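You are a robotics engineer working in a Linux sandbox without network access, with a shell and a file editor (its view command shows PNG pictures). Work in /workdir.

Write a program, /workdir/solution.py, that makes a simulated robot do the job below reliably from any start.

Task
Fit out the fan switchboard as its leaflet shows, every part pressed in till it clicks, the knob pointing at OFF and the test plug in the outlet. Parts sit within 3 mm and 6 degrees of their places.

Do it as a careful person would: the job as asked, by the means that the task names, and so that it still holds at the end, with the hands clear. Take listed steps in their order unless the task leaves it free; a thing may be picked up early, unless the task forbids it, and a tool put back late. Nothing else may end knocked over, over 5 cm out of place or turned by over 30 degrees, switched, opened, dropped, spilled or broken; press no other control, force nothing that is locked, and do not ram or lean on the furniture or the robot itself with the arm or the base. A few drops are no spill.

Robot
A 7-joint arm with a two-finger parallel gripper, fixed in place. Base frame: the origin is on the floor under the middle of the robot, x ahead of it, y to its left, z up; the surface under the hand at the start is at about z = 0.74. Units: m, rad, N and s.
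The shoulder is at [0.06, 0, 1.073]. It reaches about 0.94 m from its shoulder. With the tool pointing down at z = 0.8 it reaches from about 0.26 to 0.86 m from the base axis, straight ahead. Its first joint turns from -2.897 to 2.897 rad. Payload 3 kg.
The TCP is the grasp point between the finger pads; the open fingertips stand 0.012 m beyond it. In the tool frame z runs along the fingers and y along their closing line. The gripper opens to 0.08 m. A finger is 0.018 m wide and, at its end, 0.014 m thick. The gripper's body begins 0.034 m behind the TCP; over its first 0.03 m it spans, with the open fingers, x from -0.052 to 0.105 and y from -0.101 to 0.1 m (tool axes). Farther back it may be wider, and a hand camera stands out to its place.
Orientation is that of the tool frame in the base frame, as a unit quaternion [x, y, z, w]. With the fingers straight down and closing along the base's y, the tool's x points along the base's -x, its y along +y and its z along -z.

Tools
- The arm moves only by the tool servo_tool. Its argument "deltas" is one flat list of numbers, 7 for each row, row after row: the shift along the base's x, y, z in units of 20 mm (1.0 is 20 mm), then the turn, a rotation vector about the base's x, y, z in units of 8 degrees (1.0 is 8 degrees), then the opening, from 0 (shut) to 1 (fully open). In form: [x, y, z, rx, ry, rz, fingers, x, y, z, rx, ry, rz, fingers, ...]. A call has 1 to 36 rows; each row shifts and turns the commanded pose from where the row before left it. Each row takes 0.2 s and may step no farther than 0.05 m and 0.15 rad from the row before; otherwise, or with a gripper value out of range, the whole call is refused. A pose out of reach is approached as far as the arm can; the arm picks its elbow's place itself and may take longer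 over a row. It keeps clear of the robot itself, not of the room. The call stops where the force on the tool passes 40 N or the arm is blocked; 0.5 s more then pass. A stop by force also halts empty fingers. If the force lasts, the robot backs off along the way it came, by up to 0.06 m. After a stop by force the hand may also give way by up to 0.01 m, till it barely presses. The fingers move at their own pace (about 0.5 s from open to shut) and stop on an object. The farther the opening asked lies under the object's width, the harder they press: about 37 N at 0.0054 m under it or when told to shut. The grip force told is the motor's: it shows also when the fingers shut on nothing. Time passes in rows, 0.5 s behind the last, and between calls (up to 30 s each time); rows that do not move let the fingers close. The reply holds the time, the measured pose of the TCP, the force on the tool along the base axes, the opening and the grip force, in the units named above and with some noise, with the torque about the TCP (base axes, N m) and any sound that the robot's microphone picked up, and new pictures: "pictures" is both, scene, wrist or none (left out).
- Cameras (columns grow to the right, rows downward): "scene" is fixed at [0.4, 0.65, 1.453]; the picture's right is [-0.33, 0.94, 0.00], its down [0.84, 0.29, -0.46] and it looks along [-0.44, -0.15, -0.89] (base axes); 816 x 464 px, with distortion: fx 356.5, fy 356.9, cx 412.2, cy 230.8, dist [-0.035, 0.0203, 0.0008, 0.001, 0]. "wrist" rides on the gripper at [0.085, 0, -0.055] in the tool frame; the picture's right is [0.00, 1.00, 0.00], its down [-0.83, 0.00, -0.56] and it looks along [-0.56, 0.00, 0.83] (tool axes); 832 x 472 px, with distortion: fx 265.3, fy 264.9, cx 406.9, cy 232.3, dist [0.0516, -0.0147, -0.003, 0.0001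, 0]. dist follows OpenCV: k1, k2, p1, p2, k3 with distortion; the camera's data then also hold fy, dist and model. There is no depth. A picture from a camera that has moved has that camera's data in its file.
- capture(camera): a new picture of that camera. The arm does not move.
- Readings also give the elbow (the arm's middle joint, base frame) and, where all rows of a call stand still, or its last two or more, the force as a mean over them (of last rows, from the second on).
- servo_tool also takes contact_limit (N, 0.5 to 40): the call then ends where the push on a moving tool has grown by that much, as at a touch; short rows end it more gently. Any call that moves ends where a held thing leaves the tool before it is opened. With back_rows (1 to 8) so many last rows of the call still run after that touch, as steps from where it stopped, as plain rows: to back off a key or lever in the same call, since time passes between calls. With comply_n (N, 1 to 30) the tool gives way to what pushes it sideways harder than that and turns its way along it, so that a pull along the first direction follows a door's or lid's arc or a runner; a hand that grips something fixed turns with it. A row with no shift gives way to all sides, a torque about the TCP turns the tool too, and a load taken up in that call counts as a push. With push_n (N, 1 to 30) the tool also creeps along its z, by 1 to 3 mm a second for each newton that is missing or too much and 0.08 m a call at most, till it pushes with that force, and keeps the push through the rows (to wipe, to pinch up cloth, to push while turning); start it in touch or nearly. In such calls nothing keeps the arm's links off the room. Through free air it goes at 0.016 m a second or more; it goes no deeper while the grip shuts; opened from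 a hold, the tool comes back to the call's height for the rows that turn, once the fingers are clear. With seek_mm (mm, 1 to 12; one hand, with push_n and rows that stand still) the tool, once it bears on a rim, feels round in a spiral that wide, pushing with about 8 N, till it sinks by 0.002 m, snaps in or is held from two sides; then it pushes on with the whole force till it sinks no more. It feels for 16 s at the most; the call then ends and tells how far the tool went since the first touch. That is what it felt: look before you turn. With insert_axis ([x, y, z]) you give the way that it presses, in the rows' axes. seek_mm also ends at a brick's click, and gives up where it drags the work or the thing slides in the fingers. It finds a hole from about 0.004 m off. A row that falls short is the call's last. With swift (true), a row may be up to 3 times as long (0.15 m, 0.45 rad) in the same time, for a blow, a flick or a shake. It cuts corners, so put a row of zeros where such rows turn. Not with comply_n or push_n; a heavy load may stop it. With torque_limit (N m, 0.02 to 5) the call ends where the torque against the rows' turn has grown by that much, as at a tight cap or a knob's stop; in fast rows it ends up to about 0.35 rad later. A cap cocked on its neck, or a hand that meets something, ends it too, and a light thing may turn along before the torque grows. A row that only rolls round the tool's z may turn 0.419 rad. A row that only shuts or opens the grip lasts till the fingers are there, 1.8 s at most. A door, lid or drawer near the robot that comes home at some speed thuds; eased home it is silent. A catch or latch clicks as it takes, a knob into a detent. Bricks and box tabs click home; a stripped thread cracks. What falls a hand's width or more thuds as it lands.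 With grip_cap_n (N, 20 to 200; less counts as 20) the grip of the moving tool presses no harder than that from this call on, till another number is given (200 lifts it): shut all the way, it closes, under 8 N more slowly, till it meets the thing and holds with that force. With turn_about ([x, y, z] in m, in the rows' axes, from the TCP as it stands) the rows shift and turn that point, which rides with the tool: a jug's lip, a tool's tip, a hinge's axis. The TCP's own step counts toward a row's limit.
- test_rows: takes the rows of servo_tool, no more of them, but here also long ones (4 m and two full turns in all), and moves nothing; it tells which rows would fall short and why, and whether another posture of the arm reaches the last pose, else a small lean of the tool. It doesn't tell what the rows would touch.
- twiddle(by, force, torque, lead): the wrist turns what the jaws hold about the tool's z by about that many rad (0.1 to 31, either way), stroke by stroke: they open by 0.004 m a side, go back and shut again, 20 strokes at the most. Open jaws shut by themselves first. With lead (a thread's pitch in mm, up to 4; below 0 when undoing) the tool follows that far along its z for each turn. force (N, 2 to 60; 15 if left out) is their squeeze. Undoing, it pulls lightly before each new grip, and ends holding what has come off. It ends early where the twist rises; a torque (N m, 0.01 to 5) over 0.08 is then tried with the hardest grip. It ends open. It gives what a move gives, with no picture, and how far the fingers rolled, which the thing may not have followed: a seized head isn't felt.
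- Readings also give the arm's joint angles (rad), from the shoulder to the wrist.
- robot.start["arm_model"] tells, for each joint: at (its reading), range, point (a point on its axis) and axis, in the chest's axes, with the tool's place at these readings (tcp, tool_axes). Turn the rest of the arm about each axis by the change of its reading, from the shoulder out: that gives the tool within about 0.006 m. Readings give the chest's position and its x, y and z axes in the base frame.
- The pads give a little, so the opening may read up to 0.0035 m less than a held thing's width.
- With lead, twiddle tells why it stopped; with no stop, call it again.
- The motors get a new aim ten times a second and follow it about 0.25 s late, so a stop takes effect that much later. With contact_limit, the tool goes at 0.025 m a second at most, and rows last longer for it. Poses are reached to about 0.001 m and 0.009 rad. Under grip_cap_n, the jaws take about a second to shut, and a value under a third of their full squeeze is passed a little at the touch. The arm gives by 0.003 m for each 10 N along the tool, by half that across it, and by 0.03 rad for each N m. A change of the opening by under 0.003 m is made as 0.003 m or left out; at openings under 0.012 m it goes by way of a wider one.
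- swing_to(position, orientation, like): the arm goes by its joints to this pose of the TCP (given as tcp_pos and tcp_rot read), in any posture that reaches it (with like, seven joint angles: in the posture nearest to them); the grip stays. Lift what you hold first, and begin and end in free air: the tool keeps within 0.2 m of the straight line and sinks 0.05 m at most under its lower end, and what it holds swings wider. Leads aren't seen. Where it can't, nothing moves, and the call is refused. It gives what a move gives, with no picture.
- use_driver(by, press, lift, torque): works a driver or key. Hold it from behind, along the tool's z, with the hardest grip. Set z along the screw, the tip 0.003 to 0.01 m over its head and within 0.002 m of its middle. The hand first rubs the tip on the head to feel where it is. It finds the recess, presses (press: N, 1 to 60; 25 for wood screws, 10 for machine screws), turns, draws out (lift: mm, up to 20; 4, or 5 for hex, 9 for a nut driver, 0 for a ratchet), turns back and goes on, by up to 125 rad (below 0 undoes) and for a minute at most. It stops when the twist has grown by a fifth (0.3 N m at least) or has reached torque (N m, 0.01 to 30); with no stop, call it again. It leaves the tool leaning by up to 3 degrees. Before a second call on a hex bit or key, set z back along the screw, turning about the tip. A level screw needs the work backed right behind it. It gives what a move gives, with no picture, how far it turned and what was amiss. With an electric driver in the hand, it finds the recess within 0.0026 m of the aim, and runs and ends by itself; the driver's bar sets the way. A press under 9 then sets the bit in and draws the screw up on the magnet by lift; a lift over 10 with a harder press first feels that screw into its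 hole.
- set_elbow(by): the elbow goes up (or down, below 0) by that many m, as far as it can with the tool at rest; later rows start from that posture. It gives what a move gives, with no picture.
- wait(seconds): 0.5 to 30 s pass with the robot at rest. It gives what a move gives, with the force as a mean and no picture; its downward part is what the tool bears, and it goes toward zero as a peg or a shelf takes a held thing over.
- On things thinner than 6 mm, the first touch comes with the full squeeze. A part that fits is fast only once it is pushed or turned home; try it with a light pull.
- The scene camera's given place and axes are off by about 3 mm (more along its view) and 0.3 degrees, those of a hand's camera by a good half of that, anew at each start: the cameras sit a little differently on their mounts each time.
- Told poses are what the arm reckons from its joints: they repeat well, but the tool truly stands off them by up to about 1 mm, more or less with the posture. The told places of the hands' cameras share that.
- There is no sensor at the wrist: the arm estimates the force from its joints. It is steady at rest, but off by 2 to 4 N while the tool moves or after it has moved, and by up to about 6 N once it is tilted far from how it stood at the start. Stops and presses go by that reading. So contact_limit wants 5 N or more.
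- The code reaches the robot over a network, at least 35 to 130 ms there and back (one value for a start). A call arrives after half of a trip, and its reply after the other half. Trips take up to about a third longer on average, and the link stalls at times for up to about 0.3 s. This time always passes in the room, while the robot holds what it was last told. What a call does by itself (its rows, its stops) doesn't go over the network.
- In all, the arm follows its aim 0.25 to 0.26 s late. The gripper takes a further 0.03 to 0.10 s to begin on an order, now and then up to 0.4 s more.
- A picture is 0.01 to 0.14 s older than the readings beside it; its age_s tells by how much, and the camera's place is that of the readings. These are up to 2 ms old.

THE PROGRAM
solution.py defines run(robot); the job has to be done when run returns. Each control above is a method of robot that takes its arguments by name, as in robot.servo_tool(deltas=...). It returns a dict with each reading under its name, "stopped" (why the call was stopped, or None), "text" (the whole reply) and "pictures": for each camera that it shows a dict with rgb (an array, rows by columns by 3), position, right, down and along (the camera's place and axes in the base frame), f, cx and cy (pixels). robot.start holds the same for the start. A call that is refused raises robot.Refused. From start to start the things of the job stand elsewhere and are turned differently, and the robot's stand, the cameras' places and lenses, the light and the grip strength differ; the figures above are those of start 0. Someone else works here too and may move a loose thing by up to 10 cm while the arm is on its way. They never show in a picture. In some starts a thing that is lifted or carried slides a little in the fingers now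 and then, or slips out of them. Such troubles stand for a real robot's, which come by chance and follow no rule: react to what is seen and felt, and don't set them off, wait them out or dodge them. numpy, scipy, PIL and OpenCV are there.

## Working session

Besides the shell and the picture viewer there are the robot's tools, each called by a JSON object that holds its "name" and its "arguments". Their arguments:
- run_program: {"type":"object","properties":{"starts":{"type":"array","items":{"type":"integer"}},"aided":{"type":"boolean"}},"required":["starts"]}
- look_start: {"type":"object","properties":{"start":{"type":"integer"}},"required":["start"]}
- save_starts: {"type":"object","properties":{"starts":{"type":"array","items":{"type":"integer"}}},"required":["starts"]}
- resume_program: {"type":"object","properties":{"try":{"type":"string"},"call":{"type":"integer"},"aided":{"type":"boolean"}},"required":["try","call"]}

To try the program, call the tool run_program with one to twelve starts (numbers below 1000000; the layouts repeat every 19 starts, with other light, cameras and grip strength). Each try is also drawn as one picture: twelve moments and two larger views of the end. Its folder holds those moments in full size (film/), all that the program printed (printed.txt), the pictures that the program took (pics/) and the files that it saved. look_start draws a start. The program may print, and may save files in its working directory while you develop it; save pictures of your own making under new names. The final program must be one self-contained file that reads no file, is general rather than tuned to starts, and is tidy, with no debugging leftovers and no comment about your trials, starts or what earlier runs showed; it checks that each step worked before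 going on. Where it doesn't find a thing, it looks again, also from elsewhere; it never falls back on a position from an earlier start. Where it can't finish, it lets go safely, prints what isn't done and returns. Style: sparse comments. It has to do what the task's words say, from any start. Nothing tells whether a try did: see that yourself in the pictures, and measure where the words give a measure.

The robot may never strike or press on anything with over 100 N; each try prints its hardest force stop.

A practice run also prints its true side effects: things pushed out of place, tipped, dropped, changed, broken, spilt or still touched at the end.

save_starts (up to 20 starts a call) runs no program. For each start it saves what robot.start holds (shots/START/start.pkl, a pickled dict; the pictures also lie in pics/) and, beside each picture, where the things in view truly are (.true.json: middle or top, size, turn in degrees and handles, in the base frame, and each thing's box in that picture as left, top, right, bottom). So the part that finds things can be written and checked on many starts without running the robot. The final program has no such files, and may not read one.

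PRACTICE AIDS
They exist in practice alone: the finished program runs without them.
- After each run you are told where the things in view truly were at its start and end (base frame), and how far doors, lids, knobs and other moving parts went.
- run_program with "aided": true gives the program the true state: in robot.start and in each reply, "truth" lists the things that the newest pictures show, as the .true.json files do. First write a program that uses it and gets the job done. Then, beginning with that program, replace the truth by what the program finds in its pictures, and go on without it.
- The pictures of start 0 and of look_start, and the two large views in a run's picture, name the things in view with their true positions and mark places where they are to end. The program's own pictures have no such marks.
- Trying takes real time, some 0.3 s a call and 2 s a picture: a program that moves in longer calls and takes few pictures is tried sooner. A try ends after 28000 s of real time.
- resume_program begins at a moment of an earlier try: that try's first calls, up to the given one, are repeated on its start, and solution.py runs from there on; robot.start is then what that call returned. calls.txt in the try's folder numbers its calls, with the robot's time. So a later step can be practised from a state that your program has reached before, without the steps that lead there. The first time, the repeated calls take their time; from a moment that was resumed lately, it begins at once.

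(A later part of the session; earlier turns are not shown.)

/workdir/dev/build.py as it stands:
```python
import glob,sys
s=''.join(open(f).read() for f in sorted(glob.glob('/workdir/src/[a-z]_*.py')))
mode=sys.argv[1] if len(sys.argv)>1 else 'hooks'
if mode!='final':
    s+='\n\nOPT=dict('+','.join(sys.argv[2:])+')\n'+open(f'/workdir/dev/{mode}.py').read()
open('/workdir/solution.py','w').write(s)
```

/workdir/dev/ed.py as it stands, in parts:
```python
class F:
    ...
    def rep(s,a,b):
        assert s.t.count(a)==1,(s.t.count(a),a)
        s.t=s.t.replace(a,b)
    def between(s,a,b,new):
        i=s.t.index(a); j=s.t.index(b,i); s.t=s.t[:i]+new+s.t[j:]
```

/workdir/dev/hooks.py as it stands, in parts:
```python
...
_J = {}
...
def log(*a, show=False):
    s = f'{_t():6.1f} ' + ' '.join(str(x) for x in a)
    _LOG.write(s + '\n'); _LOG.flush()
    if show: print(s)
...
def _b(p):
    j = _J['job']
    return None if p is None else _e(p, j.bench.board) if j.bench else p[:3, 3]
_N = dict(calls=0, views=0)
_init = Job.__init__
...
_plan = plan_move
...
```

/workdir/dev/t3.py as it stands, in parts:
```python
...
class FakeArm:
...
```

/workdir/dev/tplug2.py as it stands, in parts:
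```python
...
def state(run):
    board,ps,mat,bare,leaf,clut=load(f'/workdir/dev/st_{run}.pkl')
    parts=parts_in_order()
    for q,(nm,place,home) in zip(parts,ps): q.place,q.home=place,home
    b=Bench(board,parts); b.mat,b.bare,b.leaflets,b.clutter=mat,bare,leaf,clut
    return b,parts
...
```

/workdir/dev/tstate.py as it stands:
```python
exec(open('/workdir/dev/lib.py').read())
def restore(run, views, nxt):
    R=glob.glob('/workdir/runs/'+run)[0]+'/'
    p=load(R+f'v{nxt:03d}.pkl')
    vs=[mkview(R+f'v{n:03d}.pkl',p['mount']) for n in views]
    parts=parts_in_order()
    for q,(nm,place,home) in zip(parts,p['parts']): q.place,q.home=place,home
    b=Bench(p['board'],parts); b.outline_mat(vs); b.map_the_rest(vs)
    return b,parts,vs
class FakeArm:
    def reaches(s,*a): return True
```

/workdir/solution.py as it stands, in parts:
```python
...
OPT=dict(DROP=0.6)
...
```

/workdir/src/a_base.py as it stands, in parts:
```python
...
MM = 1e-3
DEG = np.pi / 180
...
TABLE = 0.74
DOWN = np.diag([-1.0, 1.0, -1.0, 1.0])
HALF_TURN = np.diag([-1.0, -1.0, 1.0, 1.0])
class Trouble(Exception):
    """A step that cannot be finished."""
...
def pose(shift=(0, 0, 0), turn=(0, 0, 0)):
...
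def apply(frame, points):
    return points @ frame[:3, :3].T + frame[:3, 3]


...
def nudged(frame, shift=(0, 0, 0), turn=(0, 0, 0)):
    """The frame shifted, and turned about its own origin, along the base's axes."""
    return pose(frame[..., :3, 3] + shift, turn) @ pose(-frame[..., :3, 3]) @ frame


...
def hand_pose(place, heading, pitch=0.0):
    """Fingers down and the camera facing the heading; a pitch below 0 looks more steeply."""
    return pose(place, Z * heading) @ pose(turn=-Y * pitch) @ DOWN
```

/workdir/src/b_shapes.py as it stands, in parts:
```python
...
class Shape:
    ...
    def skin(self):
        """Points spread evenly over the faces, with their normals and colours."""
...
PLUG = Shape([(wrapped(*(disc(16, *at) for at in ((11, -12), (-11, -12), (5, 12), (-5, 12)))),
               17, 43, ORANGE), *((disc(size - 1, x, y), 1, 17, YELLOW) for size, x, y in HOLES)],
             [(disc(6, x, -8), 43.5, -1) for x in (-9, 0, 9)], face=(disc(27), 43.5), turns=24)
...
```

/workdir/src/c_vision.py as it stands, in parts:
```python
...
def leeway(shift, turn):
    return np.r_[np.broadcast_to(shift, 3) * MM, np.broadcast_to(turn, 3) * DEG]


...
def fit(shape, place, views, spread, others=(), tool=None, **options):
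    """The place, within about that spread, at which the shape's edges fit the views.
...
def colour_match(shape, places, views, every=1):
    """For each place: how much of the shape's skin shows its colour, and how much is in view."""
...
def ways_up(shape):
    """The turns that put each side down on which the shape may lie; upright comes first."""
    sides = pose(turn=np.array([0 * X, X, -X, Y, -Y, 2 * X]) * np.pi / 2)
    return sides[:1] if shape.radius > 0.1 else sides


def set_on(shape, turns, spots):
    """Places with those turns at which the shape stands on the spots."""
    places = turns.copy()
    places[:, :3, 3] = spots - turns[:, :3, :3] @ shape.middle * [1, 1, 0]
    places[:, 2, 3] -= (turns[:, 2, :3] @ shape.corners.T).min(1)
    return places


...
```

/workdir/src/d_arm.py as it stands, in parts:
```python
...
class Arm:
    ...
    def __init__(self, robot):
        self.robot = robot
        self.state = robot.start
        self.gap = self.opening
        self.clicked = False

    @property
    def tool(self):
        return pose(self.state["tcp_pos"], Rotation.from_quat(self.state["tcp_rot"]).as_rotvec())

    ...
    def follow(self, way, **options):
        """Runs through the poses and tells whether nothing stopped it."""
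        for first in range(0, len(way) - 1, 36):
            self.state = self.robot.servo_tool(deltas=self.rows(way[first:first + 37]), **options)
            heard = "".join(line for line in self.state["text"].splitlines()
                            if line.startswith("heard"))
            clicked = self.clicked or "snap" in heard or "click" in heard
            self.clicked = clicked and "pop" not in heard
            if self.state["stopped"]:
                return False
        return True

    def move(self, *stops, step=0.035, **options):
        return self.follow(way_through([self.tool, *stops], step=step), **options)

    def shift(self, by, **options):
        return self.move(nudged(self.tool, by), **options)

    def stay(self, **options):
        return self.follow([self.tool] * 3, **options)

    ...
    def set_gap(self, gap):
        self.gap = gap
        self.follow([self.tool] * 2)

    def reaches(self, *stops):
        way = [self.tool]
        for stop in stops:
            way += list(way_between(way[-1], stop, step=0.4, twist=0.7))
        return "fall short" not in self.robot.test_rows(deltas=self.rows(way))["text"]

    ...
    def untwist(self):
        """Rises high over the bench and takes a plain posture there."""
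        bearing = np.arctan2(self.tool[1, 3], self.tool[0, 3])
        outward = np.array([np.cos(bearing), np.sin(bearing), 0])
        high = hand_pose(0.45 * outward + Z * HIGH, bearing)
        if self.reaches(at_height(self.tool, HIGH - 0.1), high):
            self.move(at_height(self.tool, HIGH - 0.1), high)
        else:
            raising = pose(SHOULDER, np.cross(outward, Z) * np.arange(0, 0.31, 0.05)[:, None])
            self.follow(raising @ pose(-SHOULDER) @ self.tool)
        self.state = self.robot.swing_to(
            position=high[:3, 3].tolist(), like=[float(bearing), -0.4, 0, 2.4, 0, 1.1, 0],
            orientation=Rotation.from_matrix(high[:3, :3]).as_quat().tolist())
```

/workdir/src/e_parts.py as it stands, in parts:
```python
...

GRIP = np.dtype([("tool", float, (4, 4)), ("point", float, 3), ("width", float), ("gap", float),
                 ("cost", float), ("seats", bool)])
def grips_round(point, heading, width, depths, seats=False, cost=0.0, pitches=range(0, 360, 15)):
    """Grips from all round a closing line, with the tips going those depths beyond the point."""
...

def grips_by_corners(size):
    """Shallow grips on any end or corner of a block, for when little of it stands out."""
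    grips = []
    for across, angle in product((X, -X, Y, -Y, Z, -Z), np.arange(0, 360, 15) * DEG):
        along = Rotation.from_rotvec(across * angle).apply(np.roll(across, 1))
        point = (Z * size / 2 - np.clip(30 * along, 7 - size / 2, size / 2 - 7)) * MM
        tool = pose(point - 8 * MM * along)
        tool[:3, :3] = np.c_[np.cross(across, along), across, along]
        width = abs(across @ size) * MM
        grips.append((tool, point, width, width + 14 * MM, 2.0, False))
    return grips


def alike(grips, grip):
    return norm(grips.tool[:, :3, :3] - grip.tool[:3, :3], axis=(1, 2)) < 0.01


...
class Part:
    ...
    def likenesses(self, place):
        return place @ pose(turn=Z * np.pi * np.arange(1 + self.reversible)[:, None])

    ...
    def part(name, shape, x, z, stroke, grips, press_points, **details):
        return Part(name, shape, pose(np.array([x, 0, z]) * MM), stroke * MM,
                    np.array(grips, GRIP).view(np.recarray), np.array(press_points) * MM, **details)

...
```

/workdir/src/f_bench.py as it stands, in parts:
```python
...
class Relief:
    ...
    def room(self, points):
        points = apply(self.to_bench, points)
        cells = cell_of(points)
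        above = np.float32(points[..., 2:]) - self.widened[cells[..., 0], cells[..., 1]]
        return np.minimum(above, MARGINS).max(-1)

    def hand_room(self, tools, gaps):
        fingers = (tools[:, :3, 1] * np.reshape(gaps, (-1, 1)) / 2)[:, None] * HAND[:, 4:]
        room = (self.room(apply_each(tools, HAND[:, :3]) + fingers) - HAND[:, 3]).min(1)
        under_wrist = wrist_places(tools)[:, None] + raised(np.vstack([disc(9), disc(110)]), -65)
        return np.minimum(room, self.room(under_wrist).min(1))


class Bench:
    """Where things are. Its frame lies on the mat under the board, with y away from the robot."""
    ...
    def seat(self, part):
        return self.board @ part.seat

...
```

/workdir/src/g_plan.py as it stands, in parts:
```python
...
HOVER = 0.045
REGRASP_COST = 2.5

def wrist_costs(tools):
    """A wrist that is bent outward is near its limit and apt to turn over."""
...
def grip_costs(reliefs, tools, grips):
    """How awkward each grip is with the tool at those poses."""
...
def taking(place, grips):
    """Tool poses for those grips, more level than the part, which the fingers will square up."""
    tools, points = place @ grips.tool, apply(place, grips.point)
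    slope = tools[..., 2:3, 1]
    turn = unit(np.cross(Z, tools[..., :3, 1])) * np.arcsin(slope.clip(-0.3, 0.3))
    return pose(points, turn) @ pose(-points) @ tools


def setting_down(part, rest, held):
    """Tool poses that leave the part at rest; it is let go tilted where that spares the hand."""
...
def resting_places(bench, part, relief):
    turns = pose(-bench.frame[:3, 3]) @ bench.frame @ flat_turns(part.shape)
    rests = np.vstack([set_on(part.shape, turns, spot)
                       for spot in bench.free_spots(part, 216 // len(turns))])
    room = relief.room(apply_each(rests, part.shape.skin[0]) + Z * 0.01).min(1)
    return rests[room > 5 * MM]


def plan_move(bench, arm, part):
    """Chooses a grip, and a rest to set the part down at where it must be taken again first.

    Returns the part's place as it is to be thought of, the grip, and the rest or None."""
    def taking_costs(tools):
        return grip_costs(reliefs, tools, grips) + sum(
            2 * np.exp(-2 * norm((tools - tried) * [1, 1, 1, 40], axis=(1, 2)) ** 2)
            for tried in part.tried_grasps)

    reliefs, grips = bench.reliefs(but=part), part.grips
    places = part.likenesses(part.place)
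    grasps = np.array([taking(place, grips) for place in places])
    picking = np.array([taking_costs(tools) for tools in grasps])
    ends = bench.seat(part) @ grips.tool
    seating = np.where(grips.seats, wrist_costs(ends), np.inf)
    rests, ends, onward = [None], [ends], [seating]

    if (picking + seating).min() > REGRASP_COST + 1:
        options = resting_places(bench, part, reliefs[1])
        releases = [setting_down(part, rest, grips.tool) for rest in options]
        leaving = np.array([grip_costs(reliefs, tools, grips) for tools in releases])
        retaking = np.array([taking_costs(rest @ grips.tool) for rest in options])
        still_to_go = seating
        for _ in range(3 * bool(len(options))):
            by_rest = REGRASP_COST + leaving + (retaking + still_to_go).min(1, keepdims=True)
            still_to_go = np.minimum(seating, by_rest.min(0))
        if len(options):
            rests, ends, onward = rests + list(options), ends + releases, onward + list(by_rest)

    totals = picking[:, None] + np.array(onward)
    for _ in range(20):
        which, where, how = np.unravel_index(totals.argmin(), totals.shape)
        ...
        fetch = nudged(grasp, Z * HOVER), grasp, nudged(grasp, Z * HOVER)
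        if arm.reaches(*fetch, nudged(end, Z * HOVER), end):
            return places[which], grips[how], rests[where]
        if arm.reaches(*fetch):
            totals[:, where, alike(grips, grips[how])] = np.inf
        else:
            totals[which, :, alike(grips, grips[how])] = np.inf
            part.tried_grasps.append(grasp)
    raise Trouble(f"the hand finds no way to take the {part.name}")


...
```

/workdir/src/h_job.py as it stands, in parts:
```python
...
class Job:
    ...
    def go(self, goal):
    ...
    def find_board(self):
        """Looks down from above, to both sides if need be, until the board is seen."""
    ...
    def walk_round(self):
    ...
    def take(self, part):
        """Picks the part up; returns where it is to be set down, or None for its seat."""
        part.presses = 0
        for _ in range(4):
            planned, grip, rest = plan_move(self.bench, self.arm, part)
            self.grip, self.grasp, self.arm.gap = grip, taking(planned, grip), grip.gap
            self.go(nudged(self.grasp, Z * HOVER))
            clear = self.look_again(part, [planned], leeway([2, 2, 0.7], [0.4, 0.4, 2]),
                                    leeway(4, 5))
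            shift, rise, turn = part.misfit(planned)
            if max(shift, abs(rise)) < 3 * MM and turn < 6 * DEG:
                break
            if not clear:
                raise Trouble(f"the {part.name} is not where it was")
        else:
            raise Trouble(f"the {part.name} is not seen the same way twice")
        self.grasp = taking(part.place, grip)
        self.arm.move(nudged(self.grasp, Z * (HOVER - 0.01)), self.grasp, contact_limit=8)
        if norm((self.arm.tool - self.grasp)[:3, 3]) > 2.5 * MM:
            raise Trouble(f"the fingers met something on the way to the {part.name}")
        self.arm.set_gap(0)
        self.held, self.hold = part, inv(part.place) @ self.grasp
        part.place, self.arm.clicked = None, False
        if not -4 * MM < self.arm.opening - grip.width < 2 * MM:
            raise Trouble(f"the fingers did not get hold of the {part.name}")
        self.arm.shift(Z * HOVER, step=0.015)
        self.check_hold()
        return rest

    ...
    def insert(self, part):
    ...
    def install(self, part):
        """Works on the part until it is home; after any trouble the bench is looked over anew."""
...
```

```bash
cd /workdir && cat > dev/tplug3.py <<'EOF'
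import sys
__name__='x'
exec(open('/workdir/dev/tplug2.py').read())
def variant(k):
    g=(grips_round((0, 0, 30), 0, 40, (9, 3), seats=True)+ grips_round((0, -10, 30), 90, 38, (9, 3)))
    if k>=1: g+=grips_round((0,12,30),90,31,(3,),cost=1.0)
    if k>=2:
        for z in (23,37): g+=grips_round((0,0,z),0,40,(3,),cost=1.0)
    if k>=3:
        for z in (23,37): g+=grips_round((0,-10,z),90,38,(3,),cost=1.0)
    if k>=4:
        for z in (23,37): g+=grips_round((0,12,z),90,31,(3,),cost=1.0)
    return np.array(g,GRIP).view(np.recarray)
rng=np.random.default_rng(0)
ups=list(ways_up(PLUG)); 
sl=np.arctan(6/24)
ups[3]=pose(turn=Y*np.pi/2)@pose(turn=-Z*sl); ups[4]=pose(turn=-Y*np.pi/2)@pose(turn=Z*sl)
print([round(np.ptp(apply(u,PLUG.corners)[:,2])*1000,1) for u in ups])
for run in ('034_start122','034_start124','034_start126'):
    b,parts=state(run); part=parts[-1]
    reliefs=b.reliefs(but=part); opts=resting_places(b,part,reliefs[1])
    tests=[[] for u in ups]
    fl=b.floor[b.mat&(norm(b.floor[...,:2],axis=-1)<.82)]
    for u,t in zip(ups,tests):
        while len(t)<25:
            pl=set_on(PLUG,(pose(turn=Z*rng.uniform(0,7))@u)[None],fl[rng.integers(len(fl))])[0]
            q=apply(inv(b.frame),apply(pl,PLUG.middle))
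            if abs(q[0])<.3 and q[1]>-.15 and reliefs[1].room(apply(pl,PLUG.skin[0])+Z*.004).min()>0.001: t.append(pl)
    for k in range(5):
        t0=time.time(); grips=variant(k)
        leaving=np.array([grip_costs(reliefs,setting_down(part,r,grips.tool),grips) for r in opts])
        retaking=np.array([grip_costs(reliefs,r@grips.tool,grips) for r in opts])
        seating=np.where(grips.seats,wrist_costs(b.seat(part)@grips.tool),np.inf)
        still=seating
        for _ in range(6):
            by=REGRASP_COST+leaving+(retaking+still).min(1,keepdims=True); still=np.minimum(seating,by.min(0))
        dt=time.time()-t0
        c=grip_costs(reliefs,taking(part.place,grips),grips)
        out=''
        for t in tests:
            cs=np.array([(grip_costs(reliefs,taking(pl,grips),grips)+still).min() for pl in t])
            out+=f' | {np.median(cs):5.1f} inf {np.isinf(cs).sum():2d}'
        print(run[-3:],k,len(grips),f'{dt:.0f}s pick {c.min():.1f} total {(c+still).min():5.1f}',out,flush=True)
EOF
OMP_NUM_THREADS=1 python3 dev/tplug3.py
```

```text
[np.float64(42.0), np.float64(40.0), np.float64(40.0), np.float64(37.3), np.float64(37.3), np.float64(42.0)]
122 0 384 3s pick 7.4 total  32.9  |   0.4 inf  1 |   inf inf 25 |   8.2 inf  3 |  11.2 inf  4 |  11.7 inf  3 |  21.2 inf  0
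122 1 480 4s pick 7.4 total  32.9  |   0.4 inf  1 |  12.1 inf  3 |   8.2 inf  3 |  11.2 inf  4 |  11.7 inf  3 |  21.2 inf  0
122 2 672 6s pick 5.3 total  29.9  |   0.4 inf  1 |  12.1 inf  3 |   8.2 inf  3 |  11.2 inf  3 |  11.7 inf  3 |  20.8 inf  0
122 3 864 7s pick 5.3 total  29.9  |   0.4 inf  1 |  12.1 inf  3 |   8.2 inf  1 |  11.2 inf  3 |  11.7 inf  3 |  20.1 inf  0
122 4 1056 8s pick 5.3 total  29.9  |   0.4 inf  1 |  11.9 inf  3 |   8.2 inf  1 |  11.2 inf  3 |  11.7 inf  3 |  20.1 inf  0
124 0 384 3s pick 10.2 total  61.5  |   0.2 inf  1 |   inf inf 25 |  11.1 inf  2 |  22.6 inf  3 |  22.8 inf  6 |  36.7 inf  3
124 1 480 4s pick 1.8 total  30.4  |   0.2 inf  0 |  13.5 inf  3 |  11.1 inf  2 |  22.6 inf  3 |  22.8 inf  6 |  36.5 inf  3
124 2 672 5s pick 1.8 total  30.4  |   0.2 inf  0 |  13.5 inf  3 |  11.1 inf  2 |  15.4 inf  3 |  15.9 inf  5 |  36.3 inf  3
124 3 864 7s pick 1.8 total  30.4  |   0.2 inf  0 |  13.5 inf  3 |  10.7 inf  2 |  15.4 inf  3 |  15.9 inf  5 |  32.1 inf  2
124 4 1056 9s pick 1.8 total  25.4  |   0.2 inf  0 |  12.8 inf  3 |  10.7 inf  2 |  15.4 inf  3 |  15.9 inf  5 |  30.5 inf  1
126 0 384 3s pick 4.7 total   inf  |   0.4 inf  0 |   inf inf 25 |   8.4 inf  3 |  12.4 inf  5 |  11.8 inf  5 |  21.9 inf  1
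126 1 480 4s pick 1.0 total  12.1  |   0.4 inf  0 |  12.1 inf  2 |   8.4 inf  3 |  12.4 inf  5 |  11.8 inf  5 |  21.9 inf  1
126 2 672 6s pick 1.0 total  12.1  |   0.4 inf  0 |  12.1 inf  2 |   8.4 inf  3 |  12.0 inf  4 |  11.8 inf  4 |  21.7 inf  1
126 3 864 7s pick 1.0 total  12.1  |   0.4 inf  0 |  12.1 inf  2 |   8.4 inf  3 |  12.0 inf  4 |  11.8 inf  4 |  20.8 inf  1
126 4 1056 8s pick 1.0 total  11.8  |   0.4 inf  0 |  11.8 inf  2 |   8.4 inf  3 |  12.0 inf  4 |  11.8 inf  4 |  20.8 inf  1
```

```bash
cd /workdir && rm -rf dev/src_034 && cp -r src dev/src_034 && cat > /tmp/e1.py <<'EOF'
exec(open('/workdir/dev/ed.py').read())
with F('e_parts.py') as f:
    f.between('GRIP = np.dtype(', 'def grips_by_corners', '''GRIP = np.dtype([("tool", float, (4, 4)), ("point", float, 3), ("width", float), ("give", float),
                 ("gap", float), ("cost", float), ("seats", bool)])


def grips_round(point, heading, width, depths, seats=False, cost=0.0, give=4,
                pitches=range(0, 360, 15)):
    """Grips from all round a closing line, with the tips going those depths beyond the point."""
    point = np.array(point) * MM
    return [(hand_pose(point, (heading + side) * DEG, pitch * DEG) @ pose(Z * (depth - 12) * MM),
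             point, width * MM, give * MM, (width + slack) * MM,
             cost + 0.12 * (depths[0] - depth) + 0.05 * (13 - slack), seats and pitch == 0)
            for side, pitch, depth, slack in product((0, 180), pitches, depths, (13, 7))]


''')
    f.rep('(tool, point, width, width + 14 * MM, 2.0, False)', '(tool, point, width, 4 * MM, width + 14 * MM, 2.0, False)')
    f.rep('def alike(grips, grip):', '''def makeshift_grips(part):
    """Grips from above at any heading; they may meet two corners, and so turn the part."""
    middle = apply(part.place, part.shape.middle)
    corners, grips = apply(part.place, part.shape.corners) - middle, []
    for heading in range(0, 180, 15):
        width = 2 * np.abs(corners @ pose(turn=Z * heading * DEG)[:3, 1]).max() / MM
        grips += grips_round(middle / MM, heading, width, (3, -4), give=width - 12,
                             pitches=range(-45, 46, 15))
    grips = np.array(grips, GRIP).view(np.recarray)
    grips.tool, grips.point = inv(part.place) @ grips.tool, part.shape.middle
    grips.cost[grips.gap > 0.08] = np.inf
    return grips


def alike(grips, grip):''')
    f.rep('''                  + grips_round((0, -10, 30), 90, 38, (9, 3)))
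''', '''                  + grips_round((0, -10, 30), 90, 38, (9, 3)))
    for z in (23, 37):
        plug_grips += (grips_round((0, 0, z), 0, 40, (3,), cost=1.0)
                       + grips_round((0, -10, z), 90, 38, (3,), cost=1.0)
                       + grips_round((0, 12, z), 90, 33, (3,), cost=1.5, give=9))
''')
with F('g_plan.py') as f:
    f.rep('REGRASP_COST = 2.5', 'REGRASP_COST, DEAD_END_COST = 2.5, 100.0')
    f.rep('def plan_move(bench, arm, part):', 'def plan_move(bench, arm, part, grips):')
    f.rep("Returns the part's place as it is to be thought of, the grip, and the rest or None.", "Returns the part's place as it is to be thought of, the grip and the rest, if there is a way.")
    f.rep('reliefs, grips = bench.reliefs(but=part), part.grips', 'reliefs = bench.reliefs(but=part)')
    f.rep('''        still_to_go = seating
        for _ in range(3 * bool(len(options))):''', '''        still_to_go = np.minimum(seating, DEAD_END_COST)
        for _ in range(5 * bool(len(options))):''')
    f.rep('''    raise Trouble(f"the hand finds no way to take the {part.name}")
''', '''    return None
''')
with F('h_job.py') as f:
    f.rep('''            planned, grip, rest = plan_move(self.bench, self.arm, part)
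''', '''            plan = (plan_move(self.bench, self.arm, part, part.grips)
                    or plan_move(self.bench, self.arm, part, makeshift_grips(part)))
            if plan is None:
                raise Trouble(f"the hand finds no way to take the {part.name}")
            planned, grip, rest = plan
''')
    f.rep('if not -4 * MM < self.arm.opening - grip.width < 2 * MM:', 'if not -grip.give < self.arm.opening - grip.width < 2 * MM:')
EOF
cat dev/ed.py; python3 /tmp/e1.py && python3 - <<'EOF'
import re
s=open('/workdir/dev/hooks.py').read()
s=s.replace("""def plan_move(bench, arm, part):
    t0 = time.process_time(); r = _plan(bench, arm, part)
    log(' plan', part.name,""","""def plan_move(bench, arm, part, grips):
    t0 = time.process_time(); r = _plan(bench, arm, part, grips)
    if r is None: log(' no plan', part.name, show=True); return r
    log(' plan', part.name, '' if grips is part.grips else 'MAKESHIFT',""")
open('/workdir/dev/hooks.py','w').write(s)
EOF
sed -n 1,50p src/e_parts.py; awk 'length>100' src/*.py
```

```text
class F:
    def __init__(s,n): s.n='/workdir/src/'+n; s.t=open(s.n).read()
    def __enter__(s): return s
    def __exit__(s,e,*a):
        if e is None: open(s.n,'w').write(s.t)
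    def rep(s,a,b):
        assert s.t.count(a)==1,(s.t.count(a),a)
        s.t=s.t.replace(a,b)
    def between(s,a,b,new):
        i=s.t.index(a); j=s.t.index(b,i); s.t=s.t[:i]+new+s.t[j:]


# ---------------------------------------------------------------- parts

GRIP = np.dtype([("tool", float, (4, 4)), ("point", float, 3), ("width", float), ("give", float),
                 ("gap", float), ("cost", float), ("seats", bool)])


def grips_round(point, heading, width, depths, seats=False, cost=0.0, give=4,
                pitches=range(0, 360, 15)):
    """Grips from all round a closing line, with the tips going those depths beyond the point."""
    point = np.array(point) * MM
    return [(hand_pose(point, (heading + side) * DEG, pitch * DEG) @ pose(Z * (depth - 12) * MM),
             point, width * MM, give * MM, (width + slack) * MM,
             cost + 0.12 * (depths[0] - depth) + 0.05 * (13 - slack), seats and pitch == 0)
            for side, pitch, depth, slack in product((0, 180), pitches, depths, (13, 7))]


def grips_by_corners(size):
    """Shallow grips on any end or corner of a block, for when little of it stands out."""
    grips = []
    for across, angle in product((X, -X, Y, -Y, Z, -Z), np.arange(0, 360, 15) * DEG):
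        along = Rotation.from_rotvec(across * angle).apply(np.roll(across, 1))
        point = (Z * size / 2 - np.clip(30 * along, 7 - size / 2, size / 2 - 7)) * MM
        tool = pose(point - 8 * MM * along)
        tool[:3, :3] = np.c_[np.cross(across, along), across, along]
        width = abs(across @ size) * MM
        grips.append((tool, point, width, 4 * MM, width + 14 * MM, 2.0, False))
    return grips


def makeshift_grips(part):
    """Grips from above at any heading; they may meet two corners, and so turn the part."""
    middle = apply(part.place, part.shape.middle)
    corners, grips = apply(part.place, part.shape.corners) - middle, []
    for heading in range(0, 180, 15):
        width = 2 * np.abs(corners @ pose(turn=Z * heading * DEG)[:3, 1]).max() / MM
        grips += grips_round(middle / MM, heading, width, (3, -4), give=width - 12,
                             pitches=range(-45, 46, 15))
    grips = np.array(grips, GRIP).view(np.recarray)
    grips.tool, grips.point = inv(part.place) @ grips.tool, part.shape.middle
    grips.cost[grips.gap > 0.08] = np.inf
    return grips


def alike(grips, grip):
    return norm(grips.tool[:, :3, :3] - grip.tool[:3, :3], axis=(1, 2)) < 0.01


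@dataclass(eq=False)
```

```bash
cd /workdir && cat > dev/tplug4.py <<'EOF'
__name__='x'
exec(open('/workdir/dev/tplug2.py').read())
rng=np.random.default_rng(0)
bad=[]
for run in ('034_start122','034_start124','034_start126'):
    b,parts=state(run)
    t0=time.time(); r=plan_move(b,FakeArm(),parts[-1],parts[-1].grips); print(run,f'{time.time()-t0:.1f}s',err(r[1].tool,DOWN),err(r[2],b.board))
    parts[-1].place=None
    reliefs=b.reliefs()
    fl=b.floor[b.mat&(norm(b.floor[...,:2],axis=-1)<.84)]
    for part in [parts[i] for i in (0,2,5,7,8)]:
        out=''
        for u in ways_up(part.shape):
            n=a=m=0
            while n<30:
                pl=set_on(part.shape,(pose(turn=Z*rng.uniform(0,7))@u)[None],fl[rng.integers(len(fl))])[0]
                q=apply(inv(b.frame),apply(pl,part.shape.middle))
                if not(abs(q[0])<.3 and q[1]>-.15 and reliefs[1].room(apply(pl,part.shape.skin[0])+Z*.004).min()>0.001): continue
                n+=1; part.place=pl
                if np.isinf(min(grip_costs(reliefs,taking(p,part.grips),part.grips).min() for p in part.likenesses(pl))):
                    a+=1; g=makeshift_grips(part)
                    if np.isinf(grip_costs(reliefs,taking(pl,g),g).min()): m+=1; bad.append((part.name,(q[:2]*1000).round().tolist(),round(norm(pl[:2,3]),2)))
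            out+=f' | {a:2d} {m:2d}'
        part.place=None
        print(f'  {part.name:14s}',out,flush=True)
for x in bad: print(x,end='; ')
EOF
OMP_NUM_THREADS=1 python3 dev/tplug4.py
```

```text
034_start122 8.5s [  -6.36   -0.    -16.64 -166.3    -0.    -68.88] [ -60.   -120.      3.51   46.59 -173.87   -0.  ]
  fuse            |  0  0 |  0  0 |  0  0 |  0  0 |  0  0 |  1  0
  first switch    |  0  0 |  0  0 |  0  0 |  0  0 |  0  0 |  0  0
  outlet          |  0  0 |  0  0 |  0  0 |  0  0 |  0  0 |  0  0
  knob            |  0  0 |  4  0 |  6  0 |  1  0 |  3  0 |  1  0
  test plug       |  0  0 |  1  0 |  4  0 |  6  0 |  6  0 |  1  0
034_start124 7.6s [ -0.    16.5  -15.21 110.4  110.4  -29.58] [ -40.96 -131.07  -19.44   52.38  -90.73  -90.73]
  fuse            |  0  0 |  1  0 |  2  0 |  0  0 |  0  0 |  0  0
  first switch    |  0  0 |  2  0 |  0  0 |  0  0 |  0  0 |  0  0
  outlet          |  0  0 |  0  0 |  0  0 |  1  0 |  0  0 |  0  0
  knob            |  0  0 |  1  0 |  3  0 |  3  0 |  1  0 |  2  0
  test plug       |  2  1 |  4  0 |  2  0 |  4  0 |  6  0 |  1  0
034_start126 7.6s [ -0.    21.   -23.    69.28  69.28 -69.28] [ -49.01 -100.94  -19.49   87.75  -23.51  -23.51]
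  fuse            |  2  0 |  0  0 |  0  0 |  0  0 |  1  0 |  0  0
  first switch    |  0  0 |  0  0 |  0  0 |  0  0 |  0  0 |  0  0
  outlet          |  0  0 |  0  0 |  0  0 |  0  0 |  1  0 |  0  0
  knob            |  0  0 |  3  0 |  4  0 |  3  0 |  2  0 |  0  0
  test plug       |  0  0 |  0  0 |  5  0 |  3  0 |  1  0 |  0  0
('test plug', [-248.0, 242.0], np.float64(0.81)); 
```

```bash
cd /workdir && cat >> dev/hooks.py <<'EOF'
if OPT.get('SKIP'):
    _fb = Job.find_board
    def _fb2(self):
        _fb(self)
        views = self.walk_round(); b = self.bench.board
        sc = [fit(self.bench.assembly, p, views, leeway(3, [0.3, 0.3, 2]))[1] + colour_match(self.bench.assembly, p[None], views)[0][0] for p in (b, b @ HALF_TURN)]
        log('orientation', sc, show=True)
        self.bench = Bench(b @ HALF_TURN if sc[1] > sc[0] else b, self.parts); self.parts[0].offered = True
    Job.find_board = _fb2
if OPT.get('TUMBLE'):
    _r3 = np.random.default_rng()
    def _tumble(self, part):
        b = self.bench; relief = b.reliefs()[1]
        for _ in range(3000):
            q = np.array([_r3.uniform(-0.25, 0.25), _r3.uniform(-0.12, 0.2), _r3.uniform(0.035, 0.09)])
            if _r3.random() < 0.6: q[1] = _r3.uniform(0.15, 0.21)
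            goal = hand_pose(apply(b.frame, q), _r3.uniform(0, 7), _r3.uniform(-55, 55) * DEG)
            pts = apply(goal @ inv(self.hold), part.shape.corners)
            low = pts.copy(); low[:, 2] = TABLE + 0.005
            if wrist_costs(goal[None])[0] < 3 and relief.hand_room(goal[None], self.arm.opening + 0.02)[0] > 0.004 and relief.room(pts).min() > 0.003 and relief.room(low).min() > 0 and self.arm.reaches(nudged(goal, Z * 0.05), goal): break
        self.go(nudged(goal, Z * 0.03)); self.arm.move(goal, contact_limit=6)
        self.arm.set_gap(self.arm.opening + 0.015); self.arm.stay(); self.held = None; self.arm.shift(Z * 0.05)
        part.place = None; part.mishap = self.arm.tool[:3, 3]; part.tried_grasps.clear()
        log('TUMBLED', part.name, _b(goal))
        _J['n'] = _J.get('n', 0) + 1
    Job.insert = _tumble
    def _w3(self):
        self.find_board()
        part = self.parts[OPT['TUMBLE'] - 1]
        self.parts.insert(0, self.parts.pop(OPT['TUMBLE'] - 1))
        adv = Job.advance; steps = [0]; hist = []
        def a2(s, p):
            n = _J.get('n', 0); steps[0] += 1
            try: adv(s, p)
            finally:
                if _J.get('n', 0) > n:
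                    hist.append(steps[0]); steps[0] = 0
                    if len(hist) > OPT.get('ROUNDS', 5): raise SystemError(f'done {hist}')
                if steps[0] > 24: raise SystemError(f'STUCK {hist}')
        Job.advance = a2
        global STEPS_PER_PART
        STEPS_PER_PART = 500
        self.install(part)
    Job.work = _w3
EOF
python3 dev/build.py hooks SKIP=8 STEPS=16; sed -n 564,568p runs/034_start124/calls.txt | cut -c1-150; grep -n "TROUBLE the hand finds" runs/034_start12[26]/log.txt | awk -F: '!s[$1]++'; for s in 122 126; do grep -B2 -m1 "TROUBLE the hand finds" runs/034_start$s/log.txt; done
```

```text
564 1296.1 s test_rows
565 1299.0 s servo_tool
566 1300.0 s servo_tool
567 1314.2 s test_rows
568 1318.1 s servo_tool
runs/034_start122/log.txt:504: 616.7 TROUBLE the hand finds no way to take the test plug
runs/034_start126/log.txt:1115:1586.0 TROUBLE the hand finds no way to take the test plug
 616.7 advance test plug (call 304)
 616.7 take test plug (call 304)
 616.7 TROUBLE the hand finds no way to take the test plug
1586.0 advance test plug (call 690)
1586.0 take test plug (call 690)
1586.0 TROUBLE the hand finds no way to take the test plug
```

{"name": "resume_program", "arguments": {"try": "034_start122", "call": 304, "aided": true}}

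```text
start 122: the program ran to its end; ended at 1112 s after 230 calls; force stops 1, the hardest at 40 N; side effects: none; picture: runs/035_start122/film.png
truly, at the start (base frame, m): black fuse module middle [0.426, 0.271, 0.758], turned 26.0 degrees; red lamp module middle [0.419, 0.122, 0.755], turned 81.0 degrees; white switch module middle [0.394, 0.191, 0.756], turned 128.0 degrees; grey regulator module middle [0.598, 0.051, 0.759], turned -114.0 degrees; white switch module middle [0.393, 0.434, 0.756], turned -61.0 degrees; white outlet module middle [0.446, 0.361, 0.754], turned 112.0 degrees; cover frame middle [0.712, 0.307, 0.745], turned -97.0 degrees; speed knob middle [0.529, 0.41, 0.749], turned 84.0 degrees; orange test plug middle [0.724, 0.1, 0.763], turned 59.0 degrees; red t-shirt middle [0.562, -0.158, 0.757], its own corners (two of the hem, then the upper outer ends) [[0.658, -0.217, 0.757], [0.599, -0.072, 0.753], [0.387, -0.105, 0.761], [0.431, -0.197, 0.784]], the middle of its top edge [0.515, -0.198, 0.741], 36% lying open
truly, at the end (base frame, m): black fuse module middle [0.565, 0.294, 0.781], turned 90.0 degrees; red lamp module middle [0.565, 0.271, 0.778], turned 90.0 degrees; white switch module middle [0.565, 0.181, 0.778], turned 90.0 degrees; grey regulator module middle [0.565, 0.215, 0.782], turned -90.0 degrees; white switch module middle [0.565, 0.249, 0.778], turned -90.0 degrees; white outlet module middle [0.565, 0.147, 0.777], turned -90.0 degrees; cover frame middle [0.565, 0.215, 0.785], turned 90.0 degrees; speed knob middle [0.565, 0.215, 0.8], turned -86.0 degrees; orange test plug middle [0.566, 0.148, 0.796], turned -90.0 degrees; red t-shirt middle [0.562, -0.158, 0.757], its own corners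 (two of the hem, then the upper outer ends) [[0.658, -0.217, 0.757], [0.599, -0.072, 0.753], [0.387, -0.105, 0.761], [0.431, -0.197, 0.784]], the middle of its top edge [0.515, -0.198, 0.741], 36% lying open; switchboard leaflet middle [0.911, 0.223, 0.873], turned -87.0 degrees; yellow scrap tray middle [0.495, 0.535, 0.752], turned -90.0 degrees
 654.1 orientation [np.float64(413.24818356926835), np.float64(465.1449975878934)]
 706.6 TROUBLE the fingers met something on the way to the test plug
 759.9 TROUBLE the fingers met something on the way to the test plug
 811.8 TROUBLE the fingers met something on the way to the test plug
 865.0 TROUBLE the fingers met something on the way to the test plug
 897.8 UNTWIST [2.855, -0.955, -1.962, 1.681, -1.136, 1.452, -0.574]
All parts have clicked home.
1111.9 end {'calls': 230, 'views': 63}
```

```bash
cd /workdir && grep -v "^ *[0-9.]* *view\|pictures" runs/035_start122/log.txt | awk '/survey/{s=1} /board \[/{s=0} !s' | cut -c1-215 | sed -n 12,90p
```

```text
 684.7  board [565.3 215.3 780. ] mount [ 0.1  0.6  2.1 -0.1  0.3  0. ]
 684.7    test plug [  55.   221.1    3.6   89.6 -155.1   -3.5]
 684.7 advance test plug (call 46)
 684.7 take test plug (call 46)
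 684.7  plan test plug  grip [  -6.4   -0.   -16.6 -166.3   -0.   -68.9] gap 53 rest [ -60.  -120.     3.5   46.6 -173.9   -0. ] 8.2s
 702.6    #48 n16  [  51.3  215.7   32.  -128.2  -74.1  -53.9] miss [-0.1  0.4 -0.2  0.   0.3 -0. ] F [-1.8, 0.1, 0.2] op 52.7 q [-0.8 -0.4  0.1 -1.6] 
 703.6   track [  53.9  220.5    3.6   89.7 -155.1   -4.2] moved [ 1.   0.6  0.1 -0.3 -0.3 -0. ] e0.83 c0.92 m0.00
 706.6    #50 n4 {'contact_limit': 8} [  49.3  216.7   -8.  -128.1  -73.8  -53.8] miss [ 4.1 -1.  -3.2  0.2  0.   0.2] F [-0.2, -0.3, 0.2] op 52.7 q [-0.8 -0.4  0.1 -1.6] 
 706.6 TROUBLE the fingers met something on the way to the test plug
 706.6 free_hand (call 50)
 707.5    #51 n2  [  50.   215.    31.5 -128.3  -74.2  -53.8] miss [-4.7  1.5  3.  -0.2 -0.2 -0.2] F [-1.3, 1.2, -0.5] op 52.7 q [-0.8 -0.5  0.1 -1.6] 
 707.5 advance test plug (call 51)
 738.4  board [565.5 214.9 779.1] mount [ 0.8 -0.   2.5 -0.1  0.1 -0. ]
 738.4    test plug [  54.5  221.6    4.1   90.1 -155.7   -1.4]
 738.4 advance test plug (call 72)
 738.4 take test plug (call 72)
 738.4  plan test plug  grip [  -6.4   -0.   -16.6 -166.3   -0.   -68.9] gap 53 rest [ -60.  -120.     3.5   90.  -155.9   -0. ] 7.6s
 755.1    #74 n17  [  51.2  217.7   33.3 -128.4  -73.8  -53.9] miss [ 1.5 -0.6  0.3 -0.2  0.3  0.3] F [-3.2, 0.9, 0.6] op 52.7 q [-0.8 -0.3  0.1 -1.7] 
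 756.1   track [  54.2  221.1    4.3   89.8 -155.6   -1.8] moved [ 0.6  0.1 -0.2 -0.3  0.   0.2] e0.74 c0.91 m0.00
 759.9    #76 n4 {'contact_limit': 8} [  48.4  215.4   10.2 -128.4  -74.   -53.6] miss [ 14.9  -1.7 -16.9   0.1   0.2   0. ] F [-0.1, 1.8, -3.0] op 52.7 q [-0.8 -0.3  0.1 -1.7] ['stopped in row 4: the arm was blocke
 759.9 TROUBLE the fingers met something on the way to the test plug
 759.9 free_hand (call 76)
 760.8    #77 n2  [  48.5  215.1   55.1 -128.4  -74.3  -53.5] miss [-0.2  0.2 -0.1  0.  -0.1 -0.1] F [-2.2, 0.4, -0.9] op 52.7 q [-0.8 -0.4  0.1 -1.7] 
 760.8 advance test plug (call 77)
 789.6  board [565.5 215.  779.2] mount [ 0.5 -0.1  2.8 -0.2  0.2 -0. ]
 789.6    test plug [  55.   221.2    4.1   89.4 -155.2   -2.5]
 789.6 advance test plug (call 98)
 789.6 take test plug (call 98)
 789.6  plan test plug  grip [  -6.4   -0.   -16.6 -166.3   -0.   -68.9] gap 53 rest [ -60.  -120.     3.5   46.6 -173.9   -0. ] 8.2s
 807.1    #100 n16  [  50.6  217.5   32.7 -128.9  -73.8  -53.3] miss [ 0.9 -1.2  0.6  0.   0.   0.3] F [-1.5, -0.3, -0.8] op 52.7 q [-0.8 -0.2  0.1 -1.8] 
 808.0   track [  54.3  221.3    3.8   89.6 -154.7   -2.6] moved [ 0.3  0.6  0.3 -0.2  0.2 -0.3] e0.84 c0.93 m0.00
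 811.8    #102 n4 {'contact_limit': 8} [  49.8  216.    12.4 -128.6  -74.5  -53.1] miss [ 17.4  -0.5 -18.1   0.1   0.1   0.1] F [-1.0, 0.0, -2.7] op 52.7 q [-0.8 -0.2  0.1 -1.7] ['stopped in row 4: the arm was block
 811.8 TROUBLE the fingers met something on the way to the test plug
 811.8 free_hand (call 102)
 812.7    #103 n2  [  49.3  215.9   57.8 -128.6  -74.5  -53.1] miss [ 0.1 -0.3 -0.4 -0.   0.  -0. ] F [-1.7, 0.7, -1.7] op 52.7 q [-0.8 -0.3  0.1 -1.8] 
 812.7 advance test plug (call 103)
 844.2  board [565.6 214.9 780.1] mount [ 0.9  0.5  1.5 -0.1  0.1 -0. ]
 844.2    test plug [  54.2  221.8    3.7   89.5 -155.7   -1.7]
 844.2 advance test plug (call 124)
 844.2 take test plug (call 124)
 844.2  plan test plug  grip [  -6.4   -0.   -16.6 -166.3   -0.   -68.9] gap 53 rest [ -60.  -120.     3.5   46.6 -173.9   -0. ] 7.6s
 860.4    #126 n15  [  51.6  216.9   32.5 -128.6  -73.8  -53.9] miss [ 0.9  0.6  0.2 -0.   0.3  0. ] F [-2.1, -1.0, -0.5] op 52.7 q [-0.8 -0.2  0.1 -1.8] 
 861.4   track [  54.2  220.2    3.7   89.2 -154.4   -4.4] moved [ 1.4 -0.8 -0.  -2.1  0.2 -0.3] e0.84 c0.93 m0.00
 865.0    #128 n4 {'contact_limit': 8} [  47.9  215.7   13.7 -128.4  -73.7  -53.1] miss [ 18.3  -2.  -19.3   0.4   0.3   0.5] F [-1.5, 0.5, -2.2] op 52.7 q [-0.8 -0.2  0.1 -1.8] ['stopped in row 4: the arm was block
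 865.0 TROUBLE the fingers met something on the way to the test plug
 865.0 free_hand (call 128)
 866.0    #129 n2  [  47.8  215.    58.2 -128.6  -73.7  -52.9] miss [-0.8  0.2 -0.1 -0.1 -0.2  0.1] F [-0.3, 0.0, -3.0] op 52.7 q [-0.8 -0.2  0.1 -1.8] 
 866.0 advance test plug (call 129)
 897.8  board [565.5 215.  780. ] mount [ 1.1  0.6  1.8 -0.1  0.1  0. ]
 897.8    test plug [  54.3  222.     3.7   89.9 -155.7   -0.9]
 897.8 advance test plug (call 152)
 897.8 UNTWIST [2.855, -0.955, -1.962, 1.681, -1.136, 1.452, -0.574]
 907.4    #154 n15  [   3.4 -168.3  269.3 -154.3   92.6    0.2] miss [-0.7  0.9  0.4  0.  -0.  -0.1] F [-1.2, -2.1, -2.0] op 79.7 q [-1.  -0.7  1.3  0.7] 
 910.2   now [0.464, -0.435, 0.093, 2.573, 0.042, 1.0, 0.035] None
 910.2 take test plug (call 155)
 910.2  plan test plug  grip [  -6.4   -0.   -16.6 -166.3   -0.   -68.9] gap 53 rest [ -60.  -120.     3.5   90.  -155.9   -0. ] 8.2s
 925.0    #157 n29  [  52.2  216.    32.8 -128.7  -73.7  -53.4] miss [ 0.6  1.3 -0.5 -0.1  0.1  0.3] F [-0.2, 0.7, -0.9] op 52.7 q [-0.2 -1.3  0.4 -1.1] 
 925.9   track [  54.5  220.3    3.6   89.1 -154.3   -5. ] moved [ 1.4 -1.   0.  -3.1 -0.   0. ] e0.86 c0.93 m0.00
 928.9    #159 n4 {'contact_limit': 8} [  49.6  215.7  -13.8 -128.7  -74.7  -53.2] miss [-0.7 -0.4  0.5 -0.  -0.3 -0.3] F [-0.2, 1.1, 0.2] op 52.7 q [-0.2 -1.3  0.4 -1.1] 
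 930.4    #160 n1  [  49.6  215.6  -13.7 -128.7  -74.7  -53.2] miss [ 0.   0.1 -0.1  0.  -0.  -0. ] F [-0.1, 1.2, 0.1] op 39.1 q [-0.2 -1.3  0.4 -1.1] 
 931.7    #161 n4  [  49.9  216.1   31.7 -128.7  -74.7  -53.2] miss [ 0.7 -0.1  0.2  0.  -0.  -0. ] F [-0.2, 1.1, -1.8] op 39.1 q [-0.2 -1.3  0.4 -1.2] 
 931.7 set_down test plug (call 161)
 935.8    #162 n17  [ -63.7 -125.3   15.1 -135.2  -80.4  -46.6] miss [-0.3 -0.3  0.4  0.2  0.4  0. ] F [-2.0, 0.8, -0.3] op 39.1 q [-0.  -1.3  0.6 -0.7] 
 936.7   track [ -58.8 -117.2   31.    87.3 -150.2   10.1] moved [-0.4 -0.8 -0.2 -0.1  0.  -0. ] e0.60 c0.86 m0.00
 940.1    #164 n11 {'contact_limit': 6} [ -63.7 -124.7  -10.1 -135.5  -78.3  -44. ] miss [ 4.5 -0.  -4.8 -0.2 -0.2 -0.1] F [-1.7, 0.3, -0.8] op 39.1 q [-0.  -1.4  0.6 -0.6] ['stopped in row 11: the force on the tool
 941.0    #165 n1  [ -64.5 -125.1  -10.2 -135.5  -78.3  -44. ] miss [-0.7 -0.5 -0.4  0.   0.   0. ] F [-1.9, 0.1, -1.7] op 47.2 q [-0.  -1.4  0.6 -0.6] 
 942.4    #166 n4  [ -63.8 -125.5   34.2 -135.5  -78.3  -44. ] miss [-0.3  0.7  0.5  0.   0.   0. ] F [-1.0, 0.6, -1.5] op 47.2 q [-0.  -1.3  0.6 -0.7] 
 942.4 advance test plug (call 166)
 942.4 take test plug (call 166)
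 942.4  plan test plug  grip [  -0.   -0.  -14. -180.   -0.   -0.] gap 53 rest [ -60.  -120.     3.5   90.   155.9    0. ] 8.7s
 953.3    #168 n7  [ -60.3 -119.4   34.9 -155.8  -90.     0.1] miss [ 0.4 -0.7 -0.3 -0.  -0.1 -0. ] F [-0.8, -1.1, -1.3] op 53.1 q [ 0.4 -0.3  0.4 -1.8] 
 954.3   track [ -59.8 -119.9    3.    89.5 -155.7   -0.4] moved [-0.1 -0.1  0.5 -0.4  0.3  0.2] e0.60 c0.41 m0.00
 957.6    #170 n4 {'contact_limit': 8} [ -60.2 -120.6  -11.1 -155.8  -90.     0. ] miss [-0.7  0.2  0.1 -0.   0.3 -0.2] F [-1.6, -1.1, 0.0] op 53.1 q [ 0.3 -0.4  0.3 -1.7] 
 958.5    #171 n1  [ -60.2 -120.6  -11.1 -156.   -89.5    0. ] miss [-0.  -0.  -0.  -0.  -0.   0.4] F [-2.1, 1.6, -0.4] op 39.1 q [ 0.3 -0.4  0.3 -1.7] 
 959.9    #172 n4  [ -59.4 -120.7   33.1 -156.1  -89.5   -0.1] miss [ 0.4  0.6  0.8 -0.1  0.   0. ] F [-1.7, -0.9, -3.1] op 39.1 q [ 0.4 -0.3  0.4 -1.8] 
 959.9 set_down test plug (call 172)
 963.9    #173 n17  [ -60.  -120.6   15.2 -156.    89.5    0.8] miss [ 0.4  0.3 -0.6  0.2 -0.5 -0.3] F [-2.3, 0.2, 0.2] op 39.1 q [ 0.  -0.   0.3  0.1] 
 964.9   track [ -61.2 -122.8   28.8  -91.6 -154.6   -2.7] moved [-0.8 -2.4 -0.1 -1.5  0.6  1.2] e0.67 c0.80 m0.00
 968.2    #175 n11 {'contact_limit': 6} [ -58.8 -118.6  -10.9  155.5  -88.2   -0.4] miss [ 0.1  0.4 -6.6  0.2 -0.2  0.3] F [-1.3, -0.4, 0.9] op 39.1 q [0.  0.1 0.3 0. ] ['stopped in row 11: the force on the tool cha
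```

View /workdir/runs/035_start122/film.png

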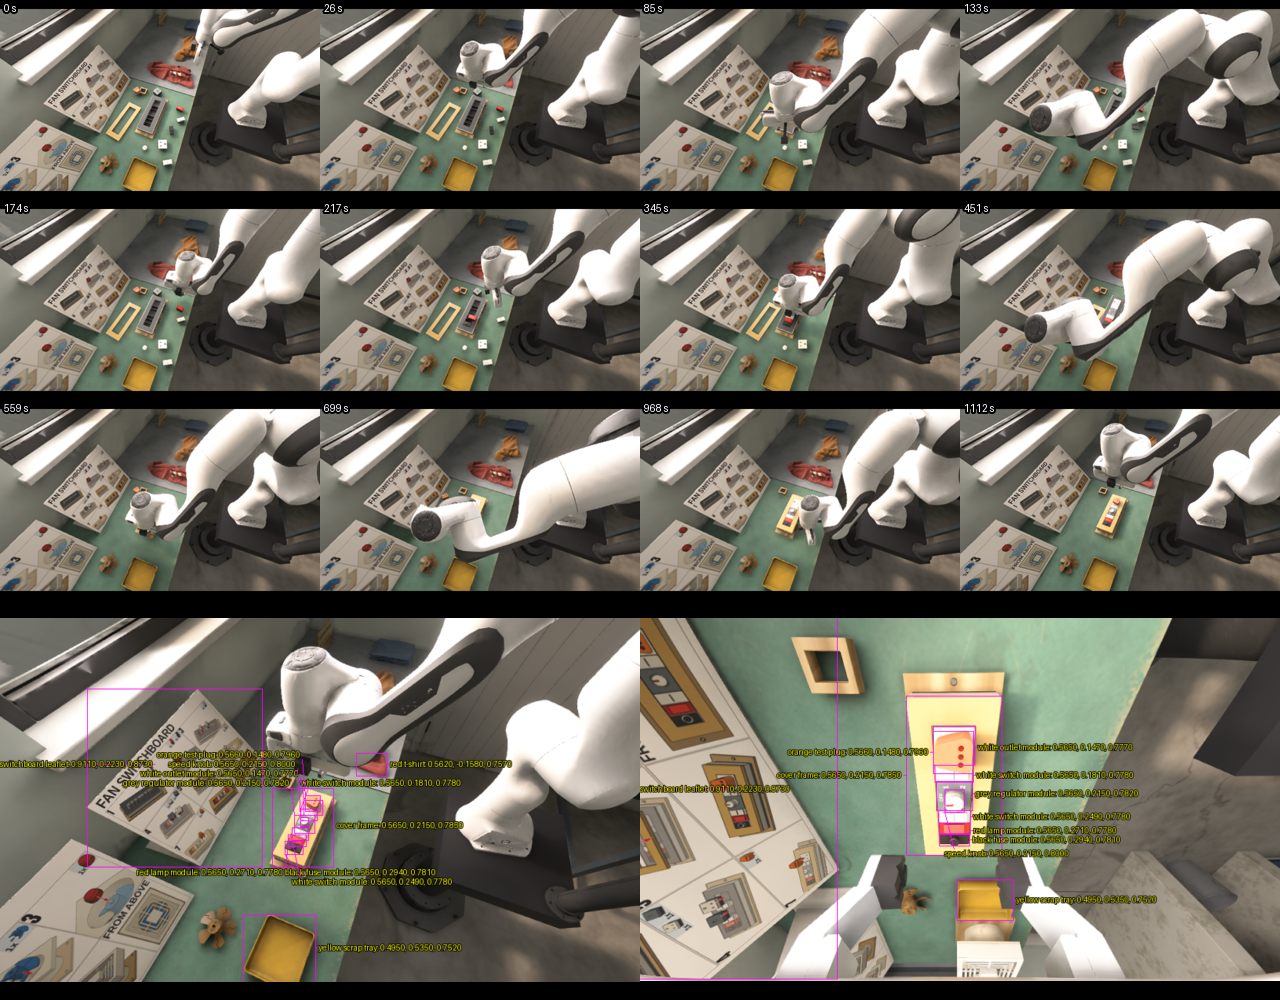

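```bash
cd /workdir && cat > /tmp/e2.py <<'EOF'
exec(open('/workdir/dev/ed.py').read())
with F('d_arm.py') as f:
    f.rep("        self.clicked = False\n\n    @property\n    def tool", "        self.clicked = self.cramped = False\n\n    @property\n    def tool")
    f.rep('''            if self.state["stopped"]:
                return False''', '''            if self.state["stopped"]:
                self.cramped |= "blocked" in self.state["stopped"]
                return False''')
    f.rep('''        bearing = np.arctan2(self.tool[1, 3], self.tool[0, 3])
        outward''', '''        bearing = np.arctan2(self.tool[1, 3], self.tool[0, 3])
        outward''')
    f.rep('''            orientation=Rotation.from_matrix(high[:3, :3]).as_quat().tolist())
''', '''            orientation=Rotation.from_matrix(high[:3, :3]).as_quat().tolist())
        self.cramped = False
''')
with F('h_job.py') as f:
    f.rep('''        part.presses = 0
        for _ in range(4):''', '''        part.presses = 0
        if self.arm.cramped:
            self.arm.untwist()
        for _ in range(4):''')
EOF
python3 /tmp/e2.py; grep -h "stopped" runs/03[2-5]*/log.txt | grep -o "stopped in row [0-9]*: .\{25\}" | sed 's/row [0-9]*//' | sort | uniq -c; python3 dev/build.py hooks TUMBLE=9 ROUNDS=5
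```

```text
    121 stopped in : it sank and bears again, 
      3 stopped in : the arm was blocked (fore
     85 stopped in : the force on the tool cha
     20 stopped in : the force on the tool pas
     11 stopped in : the held thing left the t
```

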